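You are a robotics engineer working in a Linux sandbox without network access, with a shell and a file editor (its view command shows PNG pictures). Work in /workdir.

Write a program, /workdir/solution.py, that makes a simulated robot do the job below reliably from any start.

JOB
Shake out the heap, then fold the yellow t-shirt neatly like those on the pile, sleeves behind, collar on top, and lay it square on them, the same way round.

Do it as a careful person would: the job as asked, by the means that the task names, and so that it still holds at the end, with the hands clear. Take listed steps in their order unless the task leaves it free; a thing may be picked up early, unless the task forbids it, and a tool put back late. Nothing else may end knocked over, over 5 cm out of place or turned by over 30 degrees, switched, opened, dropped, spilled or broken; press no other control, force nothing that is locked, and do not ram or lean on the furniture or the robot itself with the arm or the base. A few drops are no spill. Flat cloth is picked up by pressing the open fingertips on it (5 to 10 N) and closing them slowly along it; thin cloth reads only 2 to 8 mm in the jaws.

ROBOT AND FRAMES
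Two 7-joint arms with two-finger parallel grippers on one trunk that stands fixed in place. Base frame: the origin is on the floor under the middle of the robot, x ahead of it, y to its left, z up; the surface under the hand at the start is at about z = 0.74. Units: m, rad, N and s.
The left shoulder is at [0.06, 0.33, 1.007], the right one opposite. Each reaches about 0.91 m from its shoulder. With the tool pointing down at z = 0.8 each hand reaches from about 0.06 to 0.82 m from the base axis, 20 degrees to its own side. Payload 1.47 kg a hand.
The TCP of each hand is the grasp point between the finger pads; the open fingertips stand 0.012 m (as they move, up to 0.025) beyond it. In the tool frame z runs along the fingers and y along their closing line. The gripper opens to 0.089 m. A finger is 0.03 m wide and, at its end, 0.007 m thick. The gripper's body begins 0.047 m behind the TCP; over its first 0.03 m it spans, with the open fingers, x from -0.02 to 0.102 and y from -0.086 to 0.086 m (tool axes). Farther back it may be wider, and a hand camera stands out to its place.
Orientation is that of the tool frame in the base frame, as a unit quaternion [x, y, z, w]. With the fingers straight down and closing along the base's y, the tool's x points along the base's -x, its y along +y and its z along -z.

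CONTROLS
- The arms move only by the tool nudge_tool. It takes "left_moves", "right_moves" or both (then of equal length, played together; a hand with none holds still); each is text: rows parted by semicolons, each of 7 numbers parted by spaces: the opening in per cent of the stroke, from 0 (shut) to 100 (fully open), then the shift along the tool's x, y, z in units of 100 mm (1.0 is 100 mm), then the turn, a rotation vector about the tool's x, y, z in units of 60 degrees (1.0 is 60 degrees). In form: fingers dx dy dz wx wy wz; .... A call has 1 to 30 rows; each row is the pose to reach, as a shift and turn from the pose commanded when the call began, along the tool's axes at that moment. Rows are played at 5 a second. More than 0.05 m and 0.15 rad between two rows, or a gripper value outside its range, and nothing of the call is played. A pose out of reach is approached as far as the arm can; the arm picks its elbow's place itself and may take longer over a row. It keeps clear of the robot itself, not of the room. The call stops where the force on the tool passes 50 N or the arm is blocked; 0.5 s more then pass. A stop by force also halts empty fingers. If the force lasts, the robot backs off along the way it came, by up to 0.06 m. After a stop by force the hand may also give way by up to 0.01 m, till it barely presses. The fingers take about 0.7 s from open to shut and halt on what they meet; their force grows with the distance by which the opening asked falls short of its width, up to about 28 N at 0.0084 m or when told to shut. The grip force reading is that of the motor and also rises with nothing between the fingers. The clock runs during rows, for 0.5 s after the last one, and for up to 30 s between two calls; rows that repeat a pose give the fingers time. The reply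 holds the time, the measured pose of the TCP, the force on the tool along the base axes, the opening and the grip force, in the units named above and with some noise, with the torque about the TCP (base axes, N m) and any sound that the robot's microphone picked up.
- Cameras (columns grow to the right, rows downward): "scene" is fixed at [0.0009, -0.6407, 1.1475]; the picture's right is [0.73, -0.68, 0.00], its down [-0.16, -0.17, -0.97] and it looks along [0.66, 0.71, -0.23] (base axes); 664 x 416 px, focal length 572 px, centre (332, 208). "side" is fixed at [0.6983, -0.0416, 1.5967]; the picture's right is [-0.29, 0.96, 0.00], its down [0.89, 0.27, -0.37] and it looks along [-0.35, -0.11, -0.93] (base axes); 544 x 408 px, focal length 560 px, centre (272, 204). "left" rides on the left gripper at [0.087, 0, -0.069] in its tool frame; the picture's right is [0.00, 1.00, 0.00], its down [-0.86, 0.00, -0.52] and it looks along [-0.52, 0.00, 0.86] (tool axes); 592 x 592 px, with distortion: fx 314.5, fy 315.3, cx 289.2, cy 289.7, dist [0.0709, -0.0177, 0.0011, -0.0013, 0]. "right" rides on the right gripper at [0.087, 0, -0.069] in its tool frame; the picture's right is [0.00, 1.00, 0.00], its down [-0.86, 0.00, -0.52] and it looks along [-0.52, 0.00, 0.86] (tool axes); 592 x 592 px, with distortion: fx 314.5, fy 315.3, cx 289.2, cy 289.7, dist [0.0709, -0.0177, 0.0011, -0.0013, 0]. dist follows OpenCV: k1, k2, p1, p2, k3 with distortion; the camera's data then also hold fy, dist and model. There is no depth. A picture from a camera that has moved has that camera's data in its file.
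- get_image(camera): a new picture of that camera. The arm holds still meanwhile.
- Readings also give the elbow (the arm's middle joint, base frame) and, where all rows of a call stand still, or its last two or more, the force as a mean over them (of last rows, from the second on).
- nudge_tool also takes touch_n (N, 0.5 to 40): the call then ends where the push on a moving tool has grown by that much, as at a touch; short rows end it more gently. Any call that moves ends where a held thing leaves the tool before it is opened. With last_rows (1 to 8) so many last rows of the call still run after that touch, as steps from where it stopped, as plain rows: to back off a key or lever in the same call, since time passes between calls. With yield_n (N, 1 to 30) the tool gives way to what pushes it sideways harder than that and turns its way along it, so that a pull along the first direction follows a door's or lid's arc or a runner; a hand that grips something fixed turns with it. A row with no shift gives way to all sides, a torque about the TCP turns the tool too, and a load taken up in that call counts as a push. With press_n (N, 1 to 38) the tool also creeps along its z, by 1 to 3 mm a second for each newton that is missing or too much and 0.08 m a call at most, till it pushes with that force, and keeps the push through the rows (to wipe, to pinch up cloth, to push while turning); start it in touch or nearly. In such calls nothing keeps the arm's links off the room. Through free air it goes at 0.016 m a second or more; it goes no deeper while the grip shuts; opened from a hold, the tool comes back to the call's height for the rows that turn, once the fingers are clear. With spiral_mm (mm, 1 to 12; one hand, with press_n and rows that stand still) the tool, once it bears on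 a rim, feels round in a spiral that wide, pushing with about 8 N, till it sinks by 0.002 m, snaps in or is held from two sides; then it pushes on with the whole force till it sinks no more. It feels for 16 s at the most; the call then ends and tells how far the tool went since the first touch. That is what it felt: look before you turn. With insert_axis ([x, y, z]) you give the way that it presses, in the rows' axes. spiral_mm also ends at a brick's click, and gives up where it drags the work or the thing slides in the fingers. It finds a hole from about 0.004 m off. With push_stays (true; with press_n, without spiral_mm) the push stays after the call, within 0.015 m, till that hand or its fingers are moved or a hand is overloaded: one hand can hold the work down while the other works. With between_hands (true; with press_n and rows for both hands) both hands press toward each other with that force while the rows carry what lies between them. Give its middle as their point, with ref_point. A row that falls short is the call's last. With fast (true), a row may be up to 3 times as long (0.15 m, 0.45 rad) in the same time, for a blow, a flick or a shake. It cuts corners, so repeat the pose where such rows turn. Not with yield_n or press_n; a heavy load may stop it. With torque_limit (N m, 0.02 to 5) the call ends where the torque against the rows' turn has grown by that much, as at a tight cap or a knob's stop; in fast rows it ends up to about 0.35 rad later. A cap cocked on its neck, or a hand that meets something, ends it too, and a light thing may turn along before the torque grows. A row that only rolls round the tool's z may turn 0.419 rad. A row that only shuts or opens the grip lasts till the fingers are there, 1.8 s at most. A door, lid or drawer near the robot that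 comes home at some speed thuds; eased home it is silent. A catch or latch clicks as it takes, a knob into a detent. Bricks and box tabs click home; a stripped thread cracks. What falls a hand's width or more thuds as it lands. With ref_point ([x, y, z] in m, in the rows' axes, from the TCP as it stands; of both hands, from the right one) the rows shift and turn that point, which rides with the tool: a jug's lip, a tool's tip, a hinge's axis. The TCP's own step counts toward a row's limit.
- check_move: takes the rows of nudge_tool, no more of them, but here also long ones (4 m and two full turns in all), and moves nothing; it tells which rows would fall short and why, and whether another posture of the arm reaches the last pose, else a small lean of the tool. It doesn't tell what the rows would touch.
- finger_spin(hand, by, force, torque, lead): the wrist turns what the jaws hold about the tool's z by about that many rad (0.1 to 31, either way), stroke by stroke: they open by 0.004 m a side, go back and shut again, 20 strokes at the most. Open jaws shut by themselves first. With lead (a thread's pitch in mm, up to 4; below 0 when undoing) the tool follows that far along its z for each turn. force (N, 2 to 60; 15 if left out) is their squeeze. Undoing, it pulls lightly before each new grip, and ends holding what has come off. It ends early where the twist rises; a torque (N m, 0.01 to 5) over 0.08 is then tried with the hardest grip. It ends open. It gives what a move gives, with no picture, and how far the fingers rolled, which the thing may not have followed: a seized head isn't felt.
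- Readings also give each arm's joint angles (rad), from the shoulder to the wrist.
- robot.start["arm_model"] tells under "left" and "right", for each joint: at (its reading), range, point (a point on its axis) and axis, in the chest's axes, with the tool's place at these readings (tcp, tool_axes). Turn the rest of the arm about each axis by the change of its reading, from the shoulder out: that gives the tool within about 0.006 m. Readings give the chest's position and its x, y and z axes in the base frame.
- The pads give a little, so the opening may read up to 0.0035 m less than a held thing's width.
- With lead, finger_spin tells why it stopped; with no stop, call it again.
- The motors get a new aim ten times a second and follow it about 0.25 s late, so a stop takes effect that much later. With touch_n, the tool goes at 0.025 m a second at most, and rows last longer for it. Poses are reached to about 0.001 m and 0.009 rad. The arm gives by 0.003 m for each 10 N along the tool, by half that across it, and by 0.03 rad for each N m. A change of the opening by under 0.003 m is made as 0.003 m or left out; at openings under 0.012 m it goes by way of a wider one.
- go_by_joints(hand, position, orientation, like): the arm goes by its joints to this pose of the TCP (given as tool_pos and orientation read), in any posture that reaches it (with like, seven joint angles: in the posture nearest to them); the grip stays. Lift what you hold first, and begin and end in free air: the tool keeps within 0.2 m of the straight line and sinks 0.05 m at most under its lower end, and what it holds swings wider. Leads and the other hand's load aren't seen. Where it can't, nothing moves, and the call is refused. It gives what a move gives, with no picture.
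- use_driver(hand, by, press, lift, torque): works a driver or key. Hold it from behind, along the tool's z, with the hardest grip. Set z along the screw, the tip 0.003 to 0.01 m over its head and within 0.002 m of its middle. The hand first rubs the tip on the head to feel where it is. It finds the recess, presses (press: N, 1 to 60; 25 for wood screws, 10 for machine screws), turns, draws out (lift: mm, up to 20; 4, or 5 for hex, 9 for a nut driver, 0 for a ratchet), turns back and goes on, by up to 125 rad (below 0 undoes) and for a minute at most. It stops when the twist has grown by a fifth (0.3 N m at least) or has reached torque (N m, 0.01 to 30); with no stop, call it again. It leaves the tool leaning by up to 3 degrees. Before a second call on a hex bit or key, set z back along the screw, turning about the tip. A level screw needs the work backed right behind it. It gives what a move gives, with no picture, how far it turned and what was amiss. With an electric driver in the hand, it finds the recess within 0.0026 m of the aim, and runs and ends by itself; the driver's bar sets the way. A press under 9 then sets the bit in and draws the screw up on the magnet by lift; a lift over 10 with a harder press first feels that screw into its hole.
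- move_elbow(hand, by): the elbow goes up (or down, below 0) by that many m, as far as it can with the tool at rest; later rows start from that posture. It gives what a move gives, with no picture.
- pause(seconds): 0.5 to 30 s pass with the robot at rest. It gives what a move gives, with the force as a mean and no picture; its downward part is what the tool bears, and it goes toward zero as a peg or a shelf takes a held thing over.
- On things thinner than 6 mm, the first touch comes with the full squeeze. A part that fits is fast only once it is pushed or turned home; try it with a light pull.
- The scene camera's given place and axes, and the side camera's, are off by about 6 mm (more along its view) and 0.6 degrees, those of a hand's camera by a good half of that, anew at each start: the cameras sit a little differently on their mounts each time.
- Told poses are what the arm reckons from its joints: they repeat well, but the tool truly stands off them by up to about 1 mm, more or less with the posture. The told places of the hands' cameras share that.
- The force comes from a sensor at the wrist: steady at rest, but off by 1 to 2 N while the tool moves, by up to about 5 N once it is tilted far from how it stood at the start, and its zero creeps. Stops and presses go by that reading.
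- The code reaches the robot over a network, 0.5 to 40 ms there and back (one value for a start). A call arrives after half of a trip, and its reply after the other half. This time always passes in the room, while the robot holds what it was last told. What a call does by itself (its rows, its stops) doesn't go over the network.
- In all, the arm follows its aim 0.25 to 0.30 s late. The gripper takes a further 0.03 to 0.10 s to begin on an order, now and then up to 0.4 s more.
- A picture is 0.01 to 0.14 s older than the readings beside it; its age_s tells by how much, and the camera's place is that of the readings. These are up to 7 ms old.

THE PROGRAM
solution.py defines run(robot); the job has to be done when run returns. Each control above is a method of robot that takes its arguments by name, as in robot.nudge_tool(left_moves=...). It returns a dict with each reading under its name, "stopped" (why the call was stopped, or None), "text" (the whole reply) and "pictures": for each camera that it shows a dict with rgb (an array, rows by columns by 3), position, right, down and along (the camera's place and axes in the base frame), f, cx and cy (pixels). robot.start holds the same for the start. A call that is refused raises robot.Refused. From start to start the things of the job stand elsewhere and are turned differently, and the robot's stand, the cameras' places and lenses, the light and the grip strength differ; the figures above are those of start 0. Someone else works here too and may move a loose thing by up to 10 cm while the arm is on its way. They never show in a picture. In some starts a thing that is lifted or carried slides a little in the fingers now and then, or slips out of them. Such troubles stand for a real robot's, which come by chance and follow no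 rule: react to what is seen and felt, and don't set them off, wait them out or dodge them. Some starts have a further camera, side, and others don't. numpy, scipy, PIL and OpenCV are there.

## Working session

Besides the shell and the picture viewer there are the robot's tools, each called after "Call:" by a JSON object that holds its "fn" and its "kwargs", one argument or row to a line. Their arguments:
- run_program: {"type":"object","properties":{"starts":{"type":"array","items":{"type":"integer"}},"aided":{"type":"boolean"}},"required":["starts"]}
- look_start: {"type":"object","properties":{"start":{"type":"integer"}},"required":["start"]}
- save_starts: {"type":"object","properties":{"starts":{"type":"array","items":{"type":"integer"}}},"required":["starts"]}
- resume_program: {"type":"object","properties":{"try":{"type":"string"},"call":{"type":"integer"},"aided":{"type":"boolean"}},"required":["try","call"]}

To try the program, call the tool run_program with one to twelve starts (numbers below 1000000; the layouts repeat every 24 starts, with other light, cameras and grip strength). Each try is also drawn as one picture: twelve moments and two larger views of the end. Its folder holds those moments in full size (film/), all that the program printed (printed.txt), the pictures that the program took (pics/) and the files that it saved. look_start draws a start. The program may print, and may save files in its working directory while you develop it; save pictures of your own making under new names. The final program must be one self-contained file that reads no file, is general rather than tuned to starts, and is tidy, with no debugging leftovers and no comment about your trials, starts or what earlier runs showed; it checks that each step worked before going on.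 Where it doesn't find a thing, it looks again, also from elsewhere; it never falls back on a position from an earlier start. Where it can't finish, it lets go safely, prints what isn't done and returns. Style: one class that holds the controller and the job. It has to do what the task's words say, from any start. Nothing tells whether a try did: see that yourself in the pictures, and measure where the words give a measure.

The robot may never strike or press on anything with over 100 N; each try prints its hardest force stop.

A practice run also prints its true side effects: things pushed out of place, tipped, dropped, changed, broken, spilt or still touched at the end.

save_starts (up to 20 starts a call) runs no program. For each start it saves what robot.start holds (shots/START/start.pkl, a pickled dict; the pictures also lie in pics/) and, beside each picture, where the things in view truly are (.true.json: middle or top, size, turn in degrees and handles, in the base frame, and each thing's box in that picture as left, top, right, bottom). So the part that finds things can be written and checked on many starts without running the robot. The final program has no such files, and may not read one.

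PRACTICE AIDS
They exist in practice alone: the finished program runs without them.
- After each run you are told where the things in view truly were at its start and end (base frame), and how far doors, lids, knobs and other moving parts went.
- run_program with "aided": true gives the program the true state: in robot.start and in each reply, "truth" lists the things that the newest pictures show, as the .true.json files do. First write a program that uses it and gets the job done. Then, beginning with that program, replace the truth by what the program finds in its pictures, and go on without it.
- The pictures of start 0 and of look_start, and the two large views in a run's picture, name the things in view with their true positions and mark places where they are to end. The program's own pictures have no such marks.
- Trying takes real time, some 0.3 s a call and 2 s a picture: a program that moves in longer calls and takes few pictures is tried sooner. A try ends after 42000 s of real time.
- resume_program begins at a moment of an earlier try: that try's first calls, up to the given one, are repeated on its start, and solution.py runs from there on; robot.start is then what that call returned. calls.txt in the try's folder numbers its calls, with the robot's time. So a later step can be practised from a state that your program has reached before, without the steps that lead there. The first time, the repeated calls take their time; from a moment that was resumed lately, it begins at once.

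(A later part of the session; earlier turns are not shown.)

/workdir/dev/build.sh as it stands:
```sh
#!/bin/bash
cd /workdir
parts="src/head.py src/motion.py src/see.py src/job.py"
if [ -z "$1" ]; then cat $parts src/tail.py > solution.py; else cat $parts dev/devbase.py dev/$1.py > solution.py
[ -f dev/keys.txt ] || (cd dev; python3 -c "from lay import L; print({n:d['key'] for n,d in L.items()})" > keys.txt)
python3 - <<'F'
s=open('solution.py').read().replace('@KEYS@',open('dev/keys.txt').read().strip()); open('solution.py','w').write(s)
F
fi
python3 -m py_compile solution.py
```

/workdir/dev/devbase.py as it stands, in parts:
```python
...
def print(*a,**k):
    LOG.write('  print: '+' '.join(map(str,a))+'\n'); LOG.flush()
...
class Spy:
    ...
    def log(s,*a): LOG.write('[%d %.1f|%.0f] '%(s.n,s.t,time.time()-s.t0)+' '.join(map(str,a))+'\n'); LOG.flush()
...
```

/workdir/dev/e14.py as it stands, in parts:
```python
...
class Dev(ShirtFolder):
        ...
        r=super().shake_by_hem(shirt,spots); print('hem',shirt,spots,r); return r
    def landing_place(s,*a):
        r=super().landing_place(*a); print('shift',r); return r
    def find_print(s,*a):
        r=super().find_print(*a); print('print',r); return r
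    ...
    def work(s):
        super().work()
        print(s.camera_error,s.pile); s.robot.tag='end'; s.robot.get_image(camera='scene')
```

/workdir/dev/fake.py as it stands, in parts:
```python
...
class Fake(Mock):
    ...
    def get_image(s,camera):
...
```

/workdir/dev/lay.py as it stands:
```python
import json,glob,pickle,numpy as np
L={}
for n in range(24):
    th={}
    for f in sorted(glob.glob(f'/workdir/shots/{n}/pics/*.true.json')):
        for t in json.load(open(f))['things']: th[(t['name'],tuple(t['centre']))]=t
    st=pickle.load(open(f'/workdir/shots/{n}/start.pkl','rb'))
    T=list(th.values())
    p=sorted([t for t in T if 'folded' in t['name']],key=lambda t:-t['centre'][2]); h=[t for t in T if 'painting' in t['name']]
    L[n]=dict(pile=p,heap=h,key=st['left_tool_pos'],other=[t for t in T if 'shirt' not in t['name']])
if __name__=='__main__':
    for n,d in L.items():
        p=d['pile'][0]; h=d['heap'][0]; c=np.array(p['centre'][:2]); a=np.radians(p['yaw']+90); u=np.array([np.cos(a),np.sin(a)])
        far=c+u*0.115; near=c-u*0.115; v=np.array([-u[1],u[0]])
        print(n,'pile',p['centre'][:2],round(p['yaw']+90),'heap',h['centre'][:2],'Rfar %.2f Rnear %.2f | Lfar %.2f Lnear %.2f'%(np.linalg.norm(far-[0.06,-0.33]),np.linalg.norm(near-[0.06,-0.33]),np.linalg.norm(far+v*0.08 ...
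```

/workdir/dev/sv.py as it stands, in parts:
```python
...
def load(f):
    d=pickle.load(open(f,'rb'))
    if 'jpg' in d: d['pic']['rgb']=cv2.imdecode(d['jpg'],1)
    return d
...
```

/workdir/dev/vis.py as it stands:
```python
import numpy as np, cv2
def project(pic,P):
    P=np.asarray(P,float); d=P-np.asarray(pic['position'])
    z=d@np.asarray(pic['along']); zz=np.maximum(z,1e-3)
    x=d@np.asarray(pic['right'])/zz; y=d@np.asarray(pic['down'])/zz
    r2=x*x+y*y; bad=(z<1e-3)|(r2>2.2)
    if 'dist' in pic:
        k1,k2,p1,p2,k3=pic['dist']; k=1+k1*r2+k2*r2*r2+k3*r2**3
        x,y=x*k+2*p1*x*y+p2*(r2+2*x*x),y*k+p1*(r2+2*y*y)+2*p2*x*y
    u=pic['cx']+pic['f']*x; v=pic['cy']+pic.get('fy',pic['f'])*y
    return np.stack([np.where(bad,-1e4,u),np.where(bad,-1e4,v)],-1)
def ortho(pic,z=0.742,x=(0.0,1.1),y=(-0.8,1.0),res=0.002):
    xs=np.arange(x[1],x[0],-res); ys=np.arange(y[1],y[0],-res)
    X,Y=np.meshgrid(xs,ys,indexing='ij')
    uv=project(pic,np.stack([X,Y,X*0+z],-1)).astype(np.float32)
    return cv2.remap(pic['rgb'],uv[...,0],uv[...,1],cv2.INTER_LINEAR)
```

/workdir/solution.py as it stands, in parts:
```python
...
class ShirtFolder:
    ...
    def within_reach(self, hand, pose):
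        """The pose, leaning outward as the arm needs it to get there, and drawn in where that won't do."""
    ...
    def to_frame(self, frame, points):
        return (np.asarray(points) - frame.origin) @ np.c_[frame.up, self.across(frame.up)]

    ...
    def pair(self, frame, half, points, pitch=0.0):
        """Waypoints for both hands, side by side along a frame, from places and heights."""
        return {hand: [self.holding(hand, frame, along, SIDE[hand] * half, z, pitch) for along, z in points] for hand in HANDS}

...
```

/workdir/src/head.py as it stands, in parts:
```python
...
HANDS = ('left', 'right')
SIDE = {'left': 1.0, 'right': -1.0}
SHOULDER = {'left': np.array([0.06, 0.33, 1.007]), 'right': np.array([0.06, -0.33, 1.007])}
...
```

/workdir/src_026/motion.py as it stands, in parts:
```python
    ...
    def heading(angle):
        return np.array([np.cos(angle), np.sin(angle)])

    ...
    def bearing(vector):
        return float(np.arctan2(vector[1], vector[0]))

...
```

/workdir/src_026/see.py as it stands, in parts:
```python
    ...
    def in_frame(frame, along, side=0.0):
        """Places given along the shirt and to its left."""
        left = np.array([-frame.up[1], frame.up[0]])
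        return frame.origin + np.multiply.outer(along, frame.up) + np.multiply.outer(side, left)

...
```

View /workdir/v/m.png

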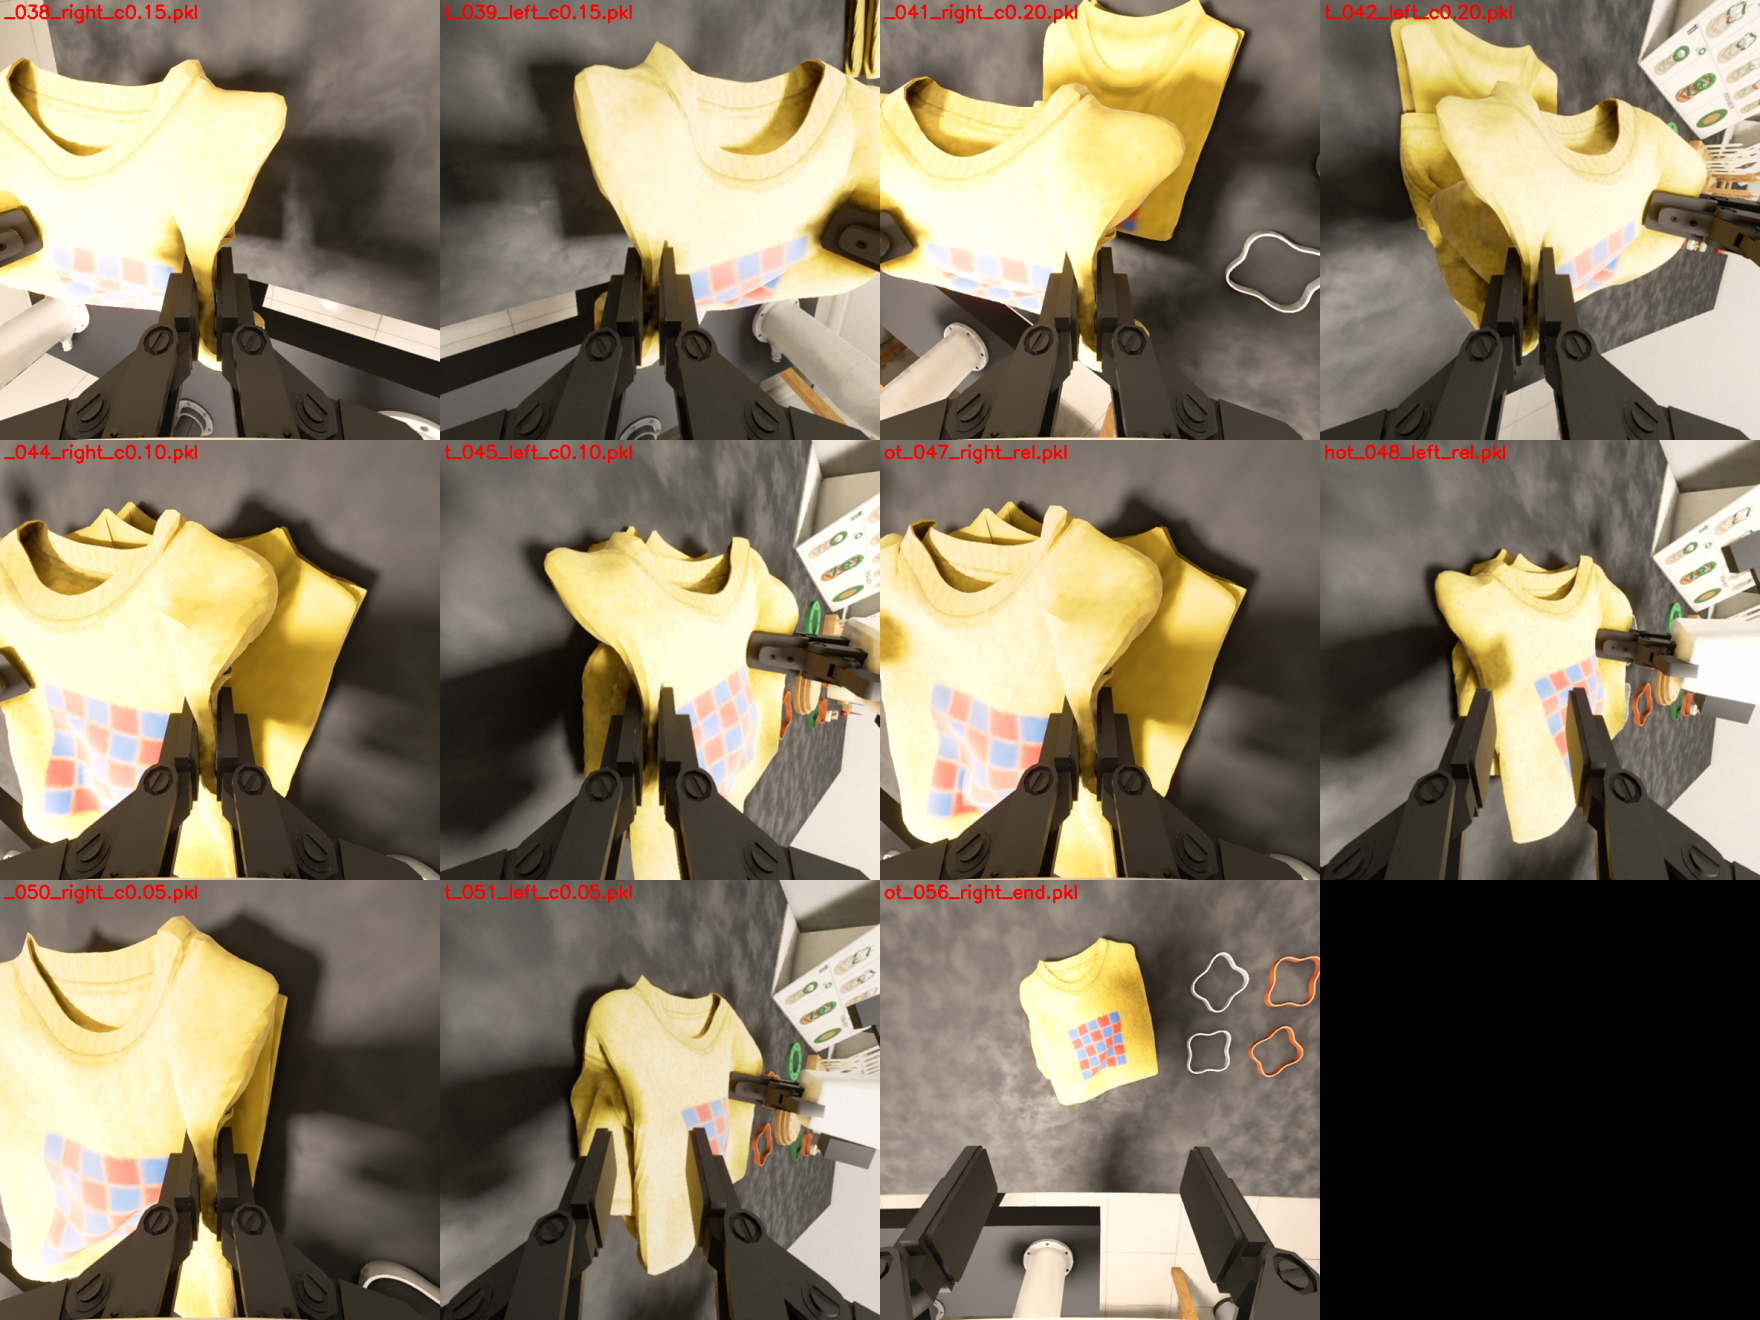

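```bash
cd /workdir && cat > dev/gaps.py <<'F'
import glob,re,sys,numpy as np
for d in sorted(sum((glob.glob(f'/workdir/runs/{r}_*') for r in sys.argv[1:]),[])):
    try: L=open(d+'/log.txt').read().split('\n')
    except: continue
    n=int(re.findall(r'\d+$',d)[0])
    for i,l in enumerate(L):
        if 'print: sides' in l:
            gs=[];on=False;end=None;par=re.findall(r'layout.*',' \n'.join(L[:i]))
            for m in L[i+1:]:
                g=re.findall(r'g(0\.\d+)/(\d+)',m)
                if 'nudge' in m and len(g)==2 and float(g[0][0])<.02: gs.append(g)
                if 'pic right end' in m: end=m;break
                if 'print: sides' in m: break
            s=''
            if end:
                a=re.findall(r'\[([-\d. ]+)\]',end)
                if len(a)>=4:
                    c=np.array(a[0].split(),float).reshape(4,3); p=np.array(a[3].split(),float); an=np.radians(p[3]+90); u=np.array([np.cos(an),np.sin(an)]); F=np.c_[u,[-u[1],u[0]]]
                    s=' '.join('(%.0f %.0f %.0f)'%(*((q[:2]-p[:2])@F*1000),q[2]*1000) for q in c[:2])
            print(d[-12:],n%24,'L',' '.join('%.1f'%(float(g[0][0])*1000) for g in gs),'R',' '.join('%.1f'%(float(g[1][0])*1000) for g in gs),'F',gs[0][0][1] if gs else '',gs[0][1][1] if gs else '',s,par[0][9:34] if par else '')
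F
python3 dev/gaps.py 021 022 023 024 028 029 030
```

```text
021_start120 0 L 7.0 6.7 6.7 6.7 R 7.0 6.7 6.7 6.7 F 25 12 (101 38 791) (79 -29 791) 0 {'rounds': 1, 'hem_in':
021_start121 1 L 6.8 6.8 6.5 6.5 R 7.7 6.8 6.5 6.5 F 14 13 (87 41 795) (84 -18 791) 1 {'rounds': 1, 'hem_in':
021_start122 2 L 4.3 4.3 4.3 4.3 R 4.0 3.6 3.6 3.6 F 25 26 (83 49 794) (-67 134 741) 2 {'rounds': 1, 'hem_in':
021_start125 5 L 6.4 6.1 6.1 6.4 R 7.2 6.7 6.7 6.7 F 12 14 (100 31 792) (83 -42 790) 6 {'rounds': 1, 'hem_in':
021_start128 8 L 7.2 6.4 6.4 6.4 R 6.8 6.8 6.8 6.8 F 19 13 (82 40 791) (84 -12 791) 5 {'rounds': 1, 'hem_in':
021_start130 10 L 7.2 6.8 6.8 6.8 R 6.5 6.1 6.1 6.1 F 24 12 (98 22 794) (84 -31 790)  6 {'rounds': 1, 'hem_in'
021_start132 12 L 7.6 7.2 7.2 7.6 R 7.6 6.8 6.8 7.2 F 14 15 (92 58 795) (98 -31 793)  7 {'rounds': 1, 'hem_in'
021_start133 13 L 6.3 6.3 5.9 5.9 R 7.7 7.3 7.3 7.3 F 18 14 (105 48 791) (97 -37 791)  8 {'rounds': 1, 'hem_in'
021_start134 14 L 8.1 7.1 6.8 7.1 R 7.7 7.1 6.8 7.1 F 12 11 (96 51 802) (96 -36 794)  9 {'rounds': 1, 'hem_in'
021_start140 20 L 7.2 6.8 6.4 6.4 R 4.0 4.0 4.0 4.0 F 12 5 (95 22 792) (85 -23 790)  11 {'rounds': 1, 'hem_in
022_start146 2 L 7.7 7.2 7.2 7.2 R 7.9 7.7 7.7 7.7 F 13 12 (96 24 789) (83 -32 790) 
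022_start147 3 L 8.0 7.6 7.6 7.6 R 7.1 6.9 6.9 6.9 F 28 13 (81 23 794) (75 -29 790) 
022_start148 4 L 7.6 7.3 7.3 7.3 R 6.7 5.9 5.9 5.9 F 14 15 (84 37 790) (80 -29 792) 
022_start150 6 L 8.7 7.7 7.7 7.1 R 8.1 7.1 7.1 7.1 F 11 12 (79 12 792) (76 -27 790) 
022_start151 7 L 7.7 6.7 6.7 6.7 R 7.0 6.7 6.7 6.7 F 15 12 (92 33 789) (83 -36 791) 
022_start154 10 L 8.2 6.6 6.6 6.6 R 6.6 6.2 6.2 6.2 F 15 16 (89 29 789) (81 -33 802) 
022_start156 12 L 7.6 6.4 6.4 6.4 R 7.1 6.4 6.4 6.9 F 11 9 (80 43 792) (84 -31 792) 
022_start159 15 L 8.0 7.7 7.7 7.7 R 6.7 6.4 6.4 6.4 F 15 13 (66 26 790) (73 -33 794) 
022_start160 16 L 7.9 7.3 7.3 7.3 R 7.7 7.3 6.8 6.8 F 12 19 (79 29 790) (78 -45 790) 
022_start163 19 L 7.5 6.3 6.3 6.3 R 7.2 6.3 6.3 6.3 F 13 10 (88 34 789) (87 -39 789) 
022_start166 22 L 8.8 8.8 8.4 8.4 R 8.0 7.6 7.6 7.6 F 28 17 (85 58 796) (91 -29 796) 
023_start168 0 L 7.6 7.2 7.2 7.2 R 6.8 6.5 6.5 6.5 F 11 14 (94 36 791) (87 -18 792) 
023_start171 3 L 7.0 6.6 6.6 6.6 R 7.0 6.6 6.2 6.2 F 13 9 (82 19 792) (83 -15 795) 
023_start176 8 L 7.6 6.7 6.7 6.7 R 7.2 6.5 6.5 6.5 F 10 12 (80 24 791) (79 -34 792) 
023_start177 9 L 7.6 6.8 6.8 6.8 R 8.4 8.0 8.0 8.0 F 10 12 (84 24 789) (77 -19 791) 
023_start179 11 L 8.1 7.5 7.2 7.2 R 7.2 6.9 6.9 6.9 F 11 7 (78 32 790) (78 -16 791) 
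023_start180 12 L 7.7 7.3 6.8 7.3 R 7.3 6.8 6.8 6.8 F 11 14 (73 35 790) (84 -28 789) 
023_start185 17 L 7.6 7.3 7.3 7.3 R 8.1 6.7 6.7 6.7 F 12 15 (83 21 791) (76 -27 791) 
023_start186 18 L 7.6 6.9 6.9 6.9 R 6.4 6.0 6.0 6.0 F 16 13 (65 39 783) (-97 134 742) 
023_start187 19 L 7.9 7.3 7.3 7.3 R 5.9 4.4 4.4 4.4 F 12 6 (84 33 792) (80 -9 792) 
023_start189 21 L 6.1 4.7 4.7 4.7 R 7.2 6.8 6.8 6.8 F 14 12 (78 23 791) (75 -26 791) 
023_start190 22 L 6.8 6.5 6.5 6.5 R 7.6 7.2 7.2 7.2 F 13 13 (89 24 789) (91 -43 790) 
023_start191 23 L 8.0 7.2 7.2 7.2 R 7.2 6.4 6.4 6.4 F 14 16 (72 26 791) (70 -19 792) 
024_start192 0 L 8.0 7.2 7.2 7.6 R 7.2 6.8 6.4 6.4 F 27 12 (59 29 797) (65 -23 792) (0.5, 0.2, 0.04, 0, 'end'
024_start192 0 L 8.8 8.4 8.0 8.0 R 7.6 7.2 7.2 7.2 F 14 16 (36 45 801) (82 -36 790) (0.5, 0.2, 0.04, 0, 'end'
024_start195 3 L 8.4 7.6 7.6 8.0 R 8.4 8.0 8.0 8.0 F 20 11 (56 26 791) (52 -28 791) (0.5, 0.4, 0.045, 0.015, 
024_start200 8 L 8.4 7.6 7.6 7.6 R 7.6 7.3 7.3 7.3 F 13 16 (71 25 789) (68 -32 794) (0.57, 0.2, 0.04, 0.015, 
024_start201 9 L 8.6 8.2 8.2 8.2 R 9.0 9.0 8.6 8.6 F 23 24 (68 26 791) (75 -34 790) (0.57, 0.4, 0.045, 0, 'sh
024_start203 11 L 7.6 6.8 6.8 6.8 R 8.3 7.9 7.9 7.9 F 25 28 (65 25 797) (70 -32 797)  (0.5, 0.2, 0.045, 0, Non
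024_start204 12 L 8.0 7.6 7.2 7.2 R 7.2 6.8 6.8 6.8 F 15 15 (65 27 791) (55 -24 792)  (0.57, 0.3, 0.04, 0, Non
024_start209 17 L 8.4 7.6 7.6 7.6 R 8.4 7.6 7.6 7.6 F 20 11 (58 22 790) (52 -31 790)  (0.5, 0.4, 0.04, 0, 'end
024_start210 18 L 8.5 7.5 7.5 7.5 R 6.5 6.5 6.5 6.5 F 28 11 (59 33 792) (55 -18 789)  (0.57, 0.4, 0.04, 0.015,
024_start211 19 L 4.4 R 8.4 F 28 19   (0.57, 0.2, 0.045, 0.015
024_start211 19 L 5.2 5.2 5.2 5.2 R 8.4 8.0 8.0 8.0 F 28 19 (57 32 791) (61 -22 795)  (0.57, 0.2, 0.045, 0.015
024_start213 21 L 9.6 9.2 9.2 9.2 R 7.2 7.2 7.2 7.2 F 26 16 (58 32 791) (56 -15 792)  (0.57, 0.2, 0.045, 0, 'e
024_start213 21 L 8.0 7.6 7.6 7.6 R 8.4 8.0 8.0 8.0 F 17 27 (83 27 791) (71 -33 791)  (0.57, 0.2, 0.045, 0, 'e
024_start214 22 L 7.9 7.7 7.7 7.3 R 7.3 6.8 6.8 6.8 F 28 14 (52 35 798) (60 -20 795)  (0.5, 0.2, 0.04, 0.015, 
024_start215 23 L 8.0 6.7 6.5 6.7 R 7.5 7.5 7.3 7.3 F 11 14 (62 13 788) (52 -25 792)  (0.57, 0.4, 0.04, 0, 'sh
028_start228 12 L 7.7 6.7 6.7 6.7 R 7.9 7.7 7.7 7.7 F 11 13  
029_start228 12 L 7.2 6.7 6.5 6.5 R 7.9 7.7 7.7 7.7 F 9 13  
030_start228 12 L 7.7 6.7 6.7 6.7 R 7.9 7.2 7.2 7.7 F 10 14 (17 103 768) (50 -31 797) 
```

```bash
cd /workdir && python3 - <<'F'
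e=open('dev/e14.py').read()
e=e.replace('''    def landing_place(s,*a):
        r=super().landing_place(*a); print('shift',r); return r
''','''    def landing_place(s,goal,half,along):
        v=int(s.robot.start['pictures']['scene']['rgb'].astype(int).sum())%3
        pivot,k=((0.06,0.0),(0.03,0.8),(0.0,3.0))[v]
        def swung(turn):
            up=s.heading(s.bearing(goal.up)+turn)
            return SimpleNamespace(origin=goal.origin+pivot*(up-goal.up),up=up,turn=turn,drift=k*turn)
        def cost(f):
            far=max(np.linalg.norm(s.in_frame(f,along,SIDE[h]*half+f.drift*along)-SHOULDER[h][:2]) for h in HANDS)
            return 50*max(far-0.885,0)+abs(f.turn)
        r=min(map(swung,np.arange(-44,45)/200),key=cost); print('variant',v,r); return r
    def holding(s,hand,frame,along,side,z,pitch=0.0):
        return super().holding(hand,frame,along,side+getattr(frame,'drift',0)*along,z,pitch)
    def carry(s,ways,speed=0.22,dwell=0):
        super().carry(ways,speed,dwell)
        if sys._getframe(1).f_code.co_name=='stack' and speed in(0.15,0.2,0.1): s.robot.tag='c%.2f'%speed; s.robot.get_image(camera='left')
''')
e=e.replace("; s.robot.tag='end'; s.robot.get_image(camera='scene')","")
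open('dev/e18.py','w').write(e)
F
bash dev/build.sh e18; tail -32 dev/e18.py | head -16; python3 -c "
import pickle; d=pickle.load(open('shots/12/start.pkl','rb')); print(d['pictures'].keys())"; cd dev; OMP_NUM_THREADS=1 timeout 500 python3 fake.py 12 2>&1 | tail -8; grep variant log.txt | tail -1
```

```text
            up=s.heading(s.bearing(goal.up)+turn)
            return SimpleNamespace(origin=goal.origin+pivot*(up-goal.up),up=up,turn=turn,drift=k*turn)
        def cost(f):
            far=max(np.linalg.norm(s.in_frame(f,along,SIDE[h]*half+f.drift*along)-SHOULDER[h][:2]) for h in HANDS)
            return 50*max(far-0.885,0)+abs(f.turn)
        r=min(map(swung,np.arange(-44,45)/200),key=cost); print('variant',v,r); return r
    def holding(s,hand,frame,along,side,z,pitch=0.0):
        return super().holding(hand,frame,along,side+getattr(frame,'drift',0)*along,z,pitch)
    def carry(s,ways,speed=0.22,dwell=0):
        super().carry(ways,speed,dwell)
        if sys._getframe(1).f_code.co_name=='stack' and speed in(0.15,0.2,0.1): s.robot.tag='c%.2f'%speed; s.robot.get_image(camera='left')
    def find_print(s,*a):
        r=super().find_print(*a); print('print',r); return r
    def unevenness(s,shirt):
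        r=super().unevenness(shirt); print('lay',shirt,r); return r
    def folding_place(s,strip):
dict_keys(['scene', 'right', 'left', 'side'])
12 t=258 calls=136 clear=0.002 [125, 126, 127] area (array([ 0.33, -0.05]), 0)
  print: sgrip left 0 spot [0.409 0.057] lean -0.42 turn 0.45 dist 0.75 
  print: sgrip right 0 spot [0.408 -0.060] lean 0.24 turn -0.45 dist 0.71 
  print: DRAG [ 0.44 -0.05] [ 0.45 -0.05] -3.3
```

```bash
cd /tmp && python3 - <<'F'
import numpy as np
from types import SimpleNamespace as NS
G={}; exec(open('/workdir/solution.py').read(),G); G['print']=print
D=G['Dev']
for v in range(3):
    s=D.__new__(D); s.robot=NS(start={'pictures':{'scene':{'rgb':np.array([v])}}}); s.aim={h:np.zeros(7) for h in G['HANDS']}; s.facing=dict(left=0,right=0); s.splay=dict(left=.38,right=.38)
    up=np.array([0.959,0.282]); goal=NS(origin=np.array([0.642,-0.446])-0.12*up,up=up)
    L=s.landing_place(goal,0.066,0.137)
    w=s.pair(L,0.066,[(0.055,0.939),(0.137,0.803)],0.2)
    print([np.round(s.within_reach('left',p),3) for p in w['left']], s.to_frame(goal,[p[:2] for p in w['right']]))
F
```

```text
variant 0 namespace(origin=array([ 0.52389303, -0.4716935 ]), up=array([0.90855052, 0.417775  ]), turn=np.float64(0.145), drift=np.float64(0.0))
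[array([ 0.546, -0.389,  0.939,  0.431,  0.525, -0.535,  0.   ]), array([ 0.621, -0.354,  0.803,  0.431,  0.622, -0.606,  0.   ])] [[ 0.06332835 -0.0486714 ]
 [ 0.14443557 -0.03682773]]
variant 1 namespace(origin=array([ 0.5258284 , -0.47672821]), up=array([0.92261323, 0.38572637]), turn=np.float64(0.11), drift=np.float64(0.08800000000000001))
[array([ 0.549, -0.39 ,  0.939,  0.396,  0.522, -0.555,  0.   ]), array([ 0.622, -0.352,  0.803,  0.396,  0.605, -0.605,  0.   ])] [[ 0.0611879  -0.05143874]
 [ 0.14186805 -0.03527096]]
variant 2 namespace(origin=array([ 0.52692, -0.47984]), up=array([0.94073849, 0.33913287]), turn=np.float64(0.06), drift=np.float64(0.18))
[array([ 0.553, -0.39 ,  0.939,  0.346,  0.512, -0.574,  0.   ]), array([ 0.625, -0.348,  0.803,  0.346,  0.579, -0.605,  0.   ])] [[ 0.05824185 -0.05268008]
 [ 0.13917703 -0.0330374 ]]
```

Call:
{"fn": "run_program", "kwargs": {
  "starts": [252,276,300,324,348,372,396,420,444,468,492,516],
  "aided": true
}}

```text
start 252: the program ran to its end; ended at 299 s after 164 calls; force stops 0; side effects: none; picture: runs/031_start252/film.png
truly, at the start (base frame, m): yellow painting t-shirt middle [0.63, -0.202, 0.772], its own corners (two of the hem, then the upper outer ends) [[0.706, -0.224, 0.741], [0.635, -0.207, 0.741], [0.617, -0.092, 0.741], [0.656, -0.293, 0.741]], the middle of its top edge [0.559, -0.152, 0.745], 20% lying open; folded yellow t-shirt middle [0.642, -0.446, 0.771], turned -73.0 degrees; folded yellow t-shirt middle [0.651, -0.435, 0.75], turned -75.0 degrees; white wavy ring middle [0.59, -0.667, 0.745], turned -38.0 degrees; white wavy ring middle [0.71, -0.667, 0.745], turned -83.0 degrees; orange wavy ring middle [0.59, -0.792, 0.745], turned -97.0 degrees
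truly, at the end (base frame, m): yellow painting t-shirt middle [0.635, -0.446, 0.796], its own corners (two of the hem, then the upper outer ends) [[0.705, -0.415, 0.79], [0.703, -0.449, 0.792], [0.637, -0.48, 0.791], [0.643, -0.433, 0.798]], the middle of its top edge [0.75, -0.411, 0.784], 27% lying open

start 276: the program ran to its end; ended at 302 s after 162 calls; force stops 0; side effects: none; picture: runs/031_start276/film.png
truly, at the start (base frame, m): yellow painting t-shirt middle [0.63, -0.202, 0.772], its own corners (two of the hem, then the upper outer ends) [[0.706, -0.224, 0.741], [0.635, -0.207, 0.741], [0.617, -0.092, 0.741], [0.656, -0.293, 0.741]], the middle of its top edge [0.559, -0.152, 0.745], 20% lying open; folded yellow t-shirt middle [0.642, -0.446, 0.771], turned -73.0 degrees; folded yellow t-shirt middle [0.651, -0.435, 0.75], turned -75.0 degrees; white wavy ring middle [0.59, -0.667, 0.745], turned -38.0 degrees
truly, at the end (base frame, m): yellow painting t-shirt middle [0.629, -0.44, 0.795], its own corners (two of the hem, then the upper outer ends) [[0.688, -0.381, 0.792], [0.702, -0.437, 0.792], [0.65, -0.473, 0.795], [0.631, -0.435, 0.801]], the middle of its top edge [0.738, -0.407, 0.783], 27% lying open; white wavy ring middle [0.59, -0.667, 0.745], turned -38.0 degrees

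start 300: the program ran to its end; ended at 298 s after 162 calls; force stops 0; side effects: none; picture: runs/031_start300/film.png
truly, at the start (base frame, m): yellow painting t-shirt middle [0.63, -0.202, 0.772], its own corners (two of the hem, then the upper outer ends) [[0.706, -0.224, 0.741], [0.635, -0.207, 0.741], [0.617, -0.092, 0.741], [0.656, -0.293, 0.741]], the middle of its top edge [0.559, -0.152, 0.745], 20% lying open; folded yellow t-shirt middle [0.642, -0.446, 0.771], turned -73.0 degrees; folded yellow t-shirt middle [0.651, -0.435, 0.75], turned -76.0 degrees; white wavy ring middle [0.59, -0.668, 0.745], turned -38.0 degrees
truly, at the end (base frame, m): yellow painting t-shirt middle [0.633, -0.456, 0.796], its own corners (two of the hem, then the upper outer ends) [[0.7, -0.41, 0.79], [0.716, -0.467, 0.792], [0.629, -0.476, 0.788], [0.658, -0.48, 0.804]], the middle of its top edge [0.747, -0.434, 0.783], 27% lying open; white wavy ring middle [0.59, -0.668, 0.745], turned -38.0 degrees

start 324: the program ran to its end; ended at 301 s after 162 calls; force stops 0; side effects: none; picture: runs/031_start324/film.png
truly, at the start (base frame, m): yellow painting t-shirt middle [0.63, -0.202, 0.772], its own corners (two of the hem, then the upper outer ends) [[0.706, -0.224, 0.741], [0.635, -0.207, 0.741], [0.617, -0.092, 0.741], [0.656, -0.293, 0.741]], the middle of its top edge [0.559, -0.152, 0.745], 20% lying open; folded yellow t-shirt middle [0.642, -0.446, 0.771], turned -73.0 degrees; folded yellow t-shirt middle [0.651, -0.435, 0.75], turned -76.0 degrees
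truly, at the end (base frame, m): yellow painting t-shirt middle [0.636, -0.447, 0.795], its own corners (two of the hem, then the upper outer ends) [[0.708, -0.397, 0.789], [0.722, -0.45, 0.791], [0.646, -0.463, 0.792], [0.648, -0.456, 0.801]], the middle of its top edge [0.745, -0.423, 0.783], 27% lying open; white wavy ring middle [0.59, -0.668, 0.745], turned -38.0 degrees

start 348: the program ran to its end; ended at 298 s after 163 calls; force stops 0; side effects: none; picture: runs/031_start348/film.png
truly, at the start (base frame, m): yellow painting t-shirt middle [0.63, -0.202, 0.772], its own corners (two of the hem, then the upper outer ends) [[0.706, -0.224, 0.741], [0.635, -0.207, 0.741], [0.617, -0.092, 0.741], [0.656, -0.293, 0.741]], the middle of its top edge [0.559, -0.152, 0.745], 20% lying open; folded yellow t-shirt middle [0.642, -0.446, 0.771], turned -73.0 degrees; folded yellow t-shirt middle [0.651, -0.435, 0.75], turned -76.0 degrees; white wavy ring middle [0.59, -0.668, 0.745], turned -38.0 degrees
truly, at the end (base frame, m): yellow painting t-shirt middle [0.634, -0.446, 0.794], its own corners (two of the hem, then the upper outer ends) [[0.704, -0.401, 0.795], [0.71, -0.458, 0.791], [0.628, -0.441, 0.787], [0.679, -0.487, 0.799]], the middle of its top edge [0.746, -0.414, 0.783], 28% lying open

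start 372: the program ran to its end; ended at 296 s after 163 calls; force stops 0; side effects: none; picture: runs/031_start372/film.png
truly, at the start (base frame, m): yellow painting t-shirt middle [0.63, -0.202, 0.772], its own corners (two of the hem, then the upper outer ends) [[0.706, -0.224, 0.741], [0.635, -0.207, 0.741], [0.617, -0.092, 0.741], [0.656, -0.293, 0.741]], the middle of its top edge [0.559, -0.152, 0.745], 20% lying open
truly, at the end (base frame, m): yellow painting t-shirt middle [0.629, -0.447, 0.796], its own corners (two of the hem, then the upper outer ends) [[0.707, -0.374, 0.792], [0.734, -0.443, 0.797], [0.623, -0.49, 0.79], [0.589, -0.448, 0.786]], the middle of its top edge [0.739, -0.42, 0.788], 27% lying open

start 396: the program ran to its end; ended at 306 s after 168 calls; force stops 0; side effects: none; picture: runs/031_start396/film.png
truly, at the start (base frame, m): yellow painting t-shirt middle [0.63, -0.202, 0.772], its own corners (two of the hem, then the upper outer ends) [[0.706, -0.224, 0.741], [0.635, -0.207, 0.741], [0.617, -0.092, 0.741], [0.656, -0.293, 0.741]], the middle of its top edge [0.559, -0.152, 0.745], 20% lying open; folded yellow t-shirt middle [0.642, -0.446, 0.771], turned -73.0 degrees; folded yellow t-shirt middle [0.651, -0.435, 0.75], turned -76.0 degrees
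truly, at the end (base frame, m): yellow painting t-shirt middle [0.635, -0.448, 0.795], its own corners (two of the hem, then the upper outer ends) [[0.702, -0.394, 0.791], [0.707, -0.455, 0.793], [0.641, -0.486, 0.795], [0.635, -0.418, 0.793]], the middle of its top edge [0.749, -0.426, 0.783], 29% lying open

start 420: the program ran to its end; ended at 310 s after 164 calls; force stops 0; side effects: none; picture: runs/031_start420/film.png
truly, at the start (base frame, m): yellow painting t-shirt middle [0.63, -0.202, 0.772], its own corners (two of the hem, then the upper outer ends) [[0.706, -0.224, 0.741], [0.635, -0.207, 0.741], [0.617, -0.092, 0.741], [0.656, -0.293, 0.741]], the middle of its top edge [0.559, -0.152, 0.745], 20% lying open; folded yellow t-shirt middle [0.642, -0.446, 0.771], turned -73.0 degrees; folded yellow t-shirt middle [0.651, -0.435, 0.75], turned -76.0 degrees
truly, at the end (base frame, m): yellow painting t-shirt middle [0.632, -0.449, 0.795], its own corners (two of the hem, then the upper outer ends) [[0.69, -0.403, 0.792], [0.699, -0.454, 0.79], [0.639, -0.427, 0.792], [0.66, -0.422, 0.799]], the middle of its top edge [0.741, -0.416, 0.783], 28% lying open

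start 444: the program ran to its end; ended at 308 s after 168 calls; force stops 0; side effects: none; picture: runs/031_start444/film.png
truly, at the start (base frame, m): yellow painting t-shirt middle [0.63, -0.202, 0.772], its own corners (two of the hem, then the upper outer ends) [[0.706, -0.224, 0.741], [0.635, -0.207, 0.741], [0.617, -0.092, 0.741], [0.656, -0.293, 0.741]], the middle of its top edge [0.559, -0.152, 0.745], 20% lying open; folded yellow t-shirt middle [0.642, -0.446, 0.771], turned -73.0 degrees
truly, at the end (base frame, m): yellow painting t-shirt middle [0.633, -0.45, 0.797], its own corners (two of the hem, then the upper outer ends) [[0.702, -0.403, 0.795], [0.706, -0.451, 0.795], [0.625, -0.49, 0.796], [0.657, -0.461, 0.808]], the middle of its top edge [0.745, -0.415, 0.783], 27% lying open; white wavy ring middle [0.59, -0.668, 0.745], turned -38.0 degrees

start 468: the program ran to its end; ended at 302 s after 165 calls; force stops 0; side effects: none; picture: runs/031_start468/film.png
truly, at the start (base frame, m): yellow painting t-shirt middle [0.63, -0.202, 0.772], its own corners (two of the hem, then the upper outer ends) [[0.706, -0.224, 0.741], [0.635, -0.207, 0.741], [0.617, -0.092, 0.741], [0.656, -0.293, 0.741]], the middle of its top edge [0.559, -0.152, 0.745], 20% lying open; folded yellow t-shirt middle [0.642, -0.446, 0.771], turned -73.0 degrees; folded yellow t-shirt middle [0.651, -0.435, 0.75], turned -75.0 degrees
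truly, at the end (base frame, m): yellow painting t-shirt middle [0.634, -0.452, 0.795], its own corners (two of the hem, then the upper outer ends) [[0.707, -0.407, 0.791], [0.723, -0.461, 0.794], [0.626, -0.428, 0.797], [0.653, -0.459, 0.804]], the middle of its top edge [0.745, -0.423, 0.783], 26% lying open

start 492: the program ran to its end; ended at 342 s after 187 calls; force stops 0; side effects: none; picture: runs/031_start492/film.png
truly, at the start (base frame, m): yellow painting t-shirt middle [0.63, -0.202, 0.772], its own corners (two of the hem, then the upper outer ends) [[0.706, -0.224, 0.741], [0.635, -0.207, 0.741], [0.617, -0.092, 0.741], [0.656, -0.293, 0.741]], the middle of its top edge [0.559, -0.152, 0.745], 20% lying open
truly, at the end (base frame, m): yellow painting t-shirt middle [0.632, -0.442, 0.796], its own corners (two of the hem, then the upper outer ends) [[0.701, -0.398, 0.796], [0.704, -0.453, 0.791], [0.646, -0.447, 0.797], [0.647, -0.363, 0.8]], the middle of its top edge [0.736, -0.406, 0.783], 28% lying open

start 516: the program ran to its end; ended at 303 s after 170 calls; force stops 0; side effects: none; picture: runs/031_start516/film.png
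truly, at the start (base frame, m): yellow painting t-shirt middle [0.63, -0.202, 0.772], its own corners (two of the hem, then the upper outer ends) [[0.706, -0.224, 0.741], [0.635, -0.207, 0.741], [0.617, -0.092, 0.741], [0.656, -0.293, 0.741]], the middle of its top edge [0.559, -0.152, 0.745], 20% lying open
truly, at the end (base frame, m): yellow painting t-shirt middle [0.632, -0.445, 0.796], its own corners (two of the hem, then the upper outer ends) [[0.708, -0.404, 0.794], [0.718, -0.441, 0.792], [0.625, -0.476, 0.79], [0.655, -0.481, 0.804]], the middle of its top edge [0.742, -0.414, 0.783], 26% lying open; white wavy ring middle [0.59, -0.667, 0.745], turned -38.0 degrees
```

```bash
cd /workdir; for d in runs/031_*; do echo $d $(grep -o 'variant [0-9]' $d/log.txt) $(grep -o 'turn=np.float64([0-9.]*)' $d/log.txt) $(grep -c '>>' $d/log.txt) $(grep 'print: packet' $d/log.txt | tail -1 | grep -o 'half.*') $(grep -c failed $d/log.txt); done; python3 dev/ev.py 031; python3 dev/gaps.py 031
```

```text
runs/031_start252 variant 0 turn=np.float64(0.175) 1 half=np.float64(0.0895), length=np.float64(0.23299999999999998)) 0
runs/031_start276 variant 1 turn=np.float64(0.105) 1 half=np.float64(0.0915), length=np.float64(0.22599999999999998)) 0
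runs/031_start300 variant 0 turn=np.float64(0.165) 1 half=np.float64(0.0925), length=np.float64(0.225)) 0
runs/031_start324 variant 1 turn=np.float64(0.12) 1 half=np.float64(0.0935), length=np.float64(0.22100000000000003)) 0
runs/031_start348 variant 2 turn=np.float64(0.06) 1 half=np.float64(0.0925), length=np.float64(0.22999999999999998)) 0
runs/031_start372 variant 2 turn=np.float64(0.06) 1 half=np.float64(0.098), length=np.float64(0.219)) 0
runs/031_start396 variant 2 turn=np.float64(0.06) 1 half=np.float64(0.0955), length=np.float64(0.23399999999999999)) 0
runs/031_start420 variant 1 turn=np.float64(0.105) 1 half=np.float64(0.0955), length=np.float64(0.23399999999999999)) 0
runs/031_start444 variant 0 turn=np.float64(0.16) 1 half=np.float64(0.0905), length=np.float64(0.22899999999999998)) 0
runs/031_start468 variant 2 turn=np.float64(0.065) 1 half=np.float64(0.0915), length=np.float64(0.227)) 0
runs/031_start492 variant 0 turn=np.float64(0.125) 2 half=np.float64(0.1005), length=np.float64(0.235)) 0
runs/031_start516 variant 2 turn=np.float64(0.07) 1 half=np.float64(0.0905), length=np.float64(0.225)) 0
252 pics 7 beyond nominal: collar 0.002 fold -0.004 left -0.001 right -0.000 print off 0.024 0.011 fill 0.85 ang -1
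276 pics 7 beyond nominal: collar 0.002 fold -0.001 left 0.012 right -0.001 print off 0.015 0.011 fill 0.81 ang -8
300 pics 7 beyond nominal: collar 0.002 fold -0.003 left -0.005 right 0.007 print off 0.012 -0.005 fill 0.91 ang 0
324 pics 7 beyond nominal: collar 0.004 fold -0.007 left 0.002 right 0.006 print off 0.013 -0.000 fill 0.90 ang -1
348 pics 7 beyond nominal: collar 0.008 fold -0.001 left 0.004 right 0.006 print off 0.017 0.012 fill 0.90 ang -2
372 pics 7 beyond nominal: collar -0.002 fold -0.005 left 0.014 right 0.003 print off 0.005 -0.006 fill 0.82 ang 1
396 pics 7 beyond nominal: collar 0.010 fold -0.000 left 0.009 right 0.008 print off 0.019 -0.002 fill 0.91 ang -5
420 pics 7 beyond nominal: collar 0.001 fold 0.002 left -0.001 right 0.007 print off 0.017 0.002 fill 0.91 ang -1
444 pics 7 beyond nominal: collar 0.002 fold -0.002 left 0.001 right 0.001 print off 0.018 -0.002 fill 0.92 ang 1
468 pics 7 beyond nominal: collar 0.002 fold -0.003 left -0.006 right 0.002 print off 0.013 -0.001 fill 0.92 ang 1
492 pics 7 beyond nominal: collar -0.002 fold -0.004 left 0.011 right 0.007 print off 0.018 0.000 fill 0.90 ang 0
516 pics 7 beyond nominal: collar 0.002 fold -0.005 left 0.002 right 0.001 print off 0.010 0.005 fill 0.87 ang -1
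031_start252 12 L 10.8 10.1 9.6 9.6 R 10.3 10.1 9.6 9.6 F 18 19 (69 11 790) (57 -21 792) 
031_start276 12 L 7.7 7.3 7.3 7.3 R 7.9 7.7 7.7 7.7 F 23 16 (63 49 792) (60 -9 792) 
031_start300 12 L 8.0 6.9 6.9 6.9 R 9.7 8.8 8.8 8.8 F 12 23 (66 17 790) (65 -42 792) 
031_start324 12 L 9.6 9.2 8.9 8.9 R 8.9 8.3 7.9 7.9 F 28 28 (77 28 789) (75 -27 791) 
031_start348 12 L 10.1 9.7 9.2 9.2 R 7.6 7.1 7.1 7.1 F 27 26 (72 25 795) (62 -31 791) 
031_start372 12 L 8.8 8.0 8.0 8.0 R 8.4 7.6 7.2 7.2 F 21 11 (83 50 792) (89 -24 797) 
031_start396 12 L 7.6 7.6 7.6 7.6 R 8.4 7.6 7.2 7.2 F 22 14 (73 32 791) (60 -28 793) 
031_start420 12 L 9.6 9.2 8.8 8.8 R 8.4 8.0 8.0 8.0 F 26 27 (58 27 792) (52 -24 790) 
031_start444 12 L 7.9 7.9 7.7 7.7 R 9.9 9.2 8.8 8.8 F 13 27 (70 24 795) (60 -23 795) 
031_start468 12 L 7.0 6.2 6.2 6.2 R 9.7 9.4 9.0 9.0 F 12 28 (74 18 791) (73 -38 794) 
031_start492 12 L 7.9 7.6 7.6 7.2 R 7.6 7.2 7.2 7.2 F 27 14 (70 29 796) (57 -25 791) 
031_start516 12 L 7.7 7.7 7.7 7.7 R 6.4 6.1 6.1 6.1 F 24 13 (75 21 794) (74 -17 792) 
```

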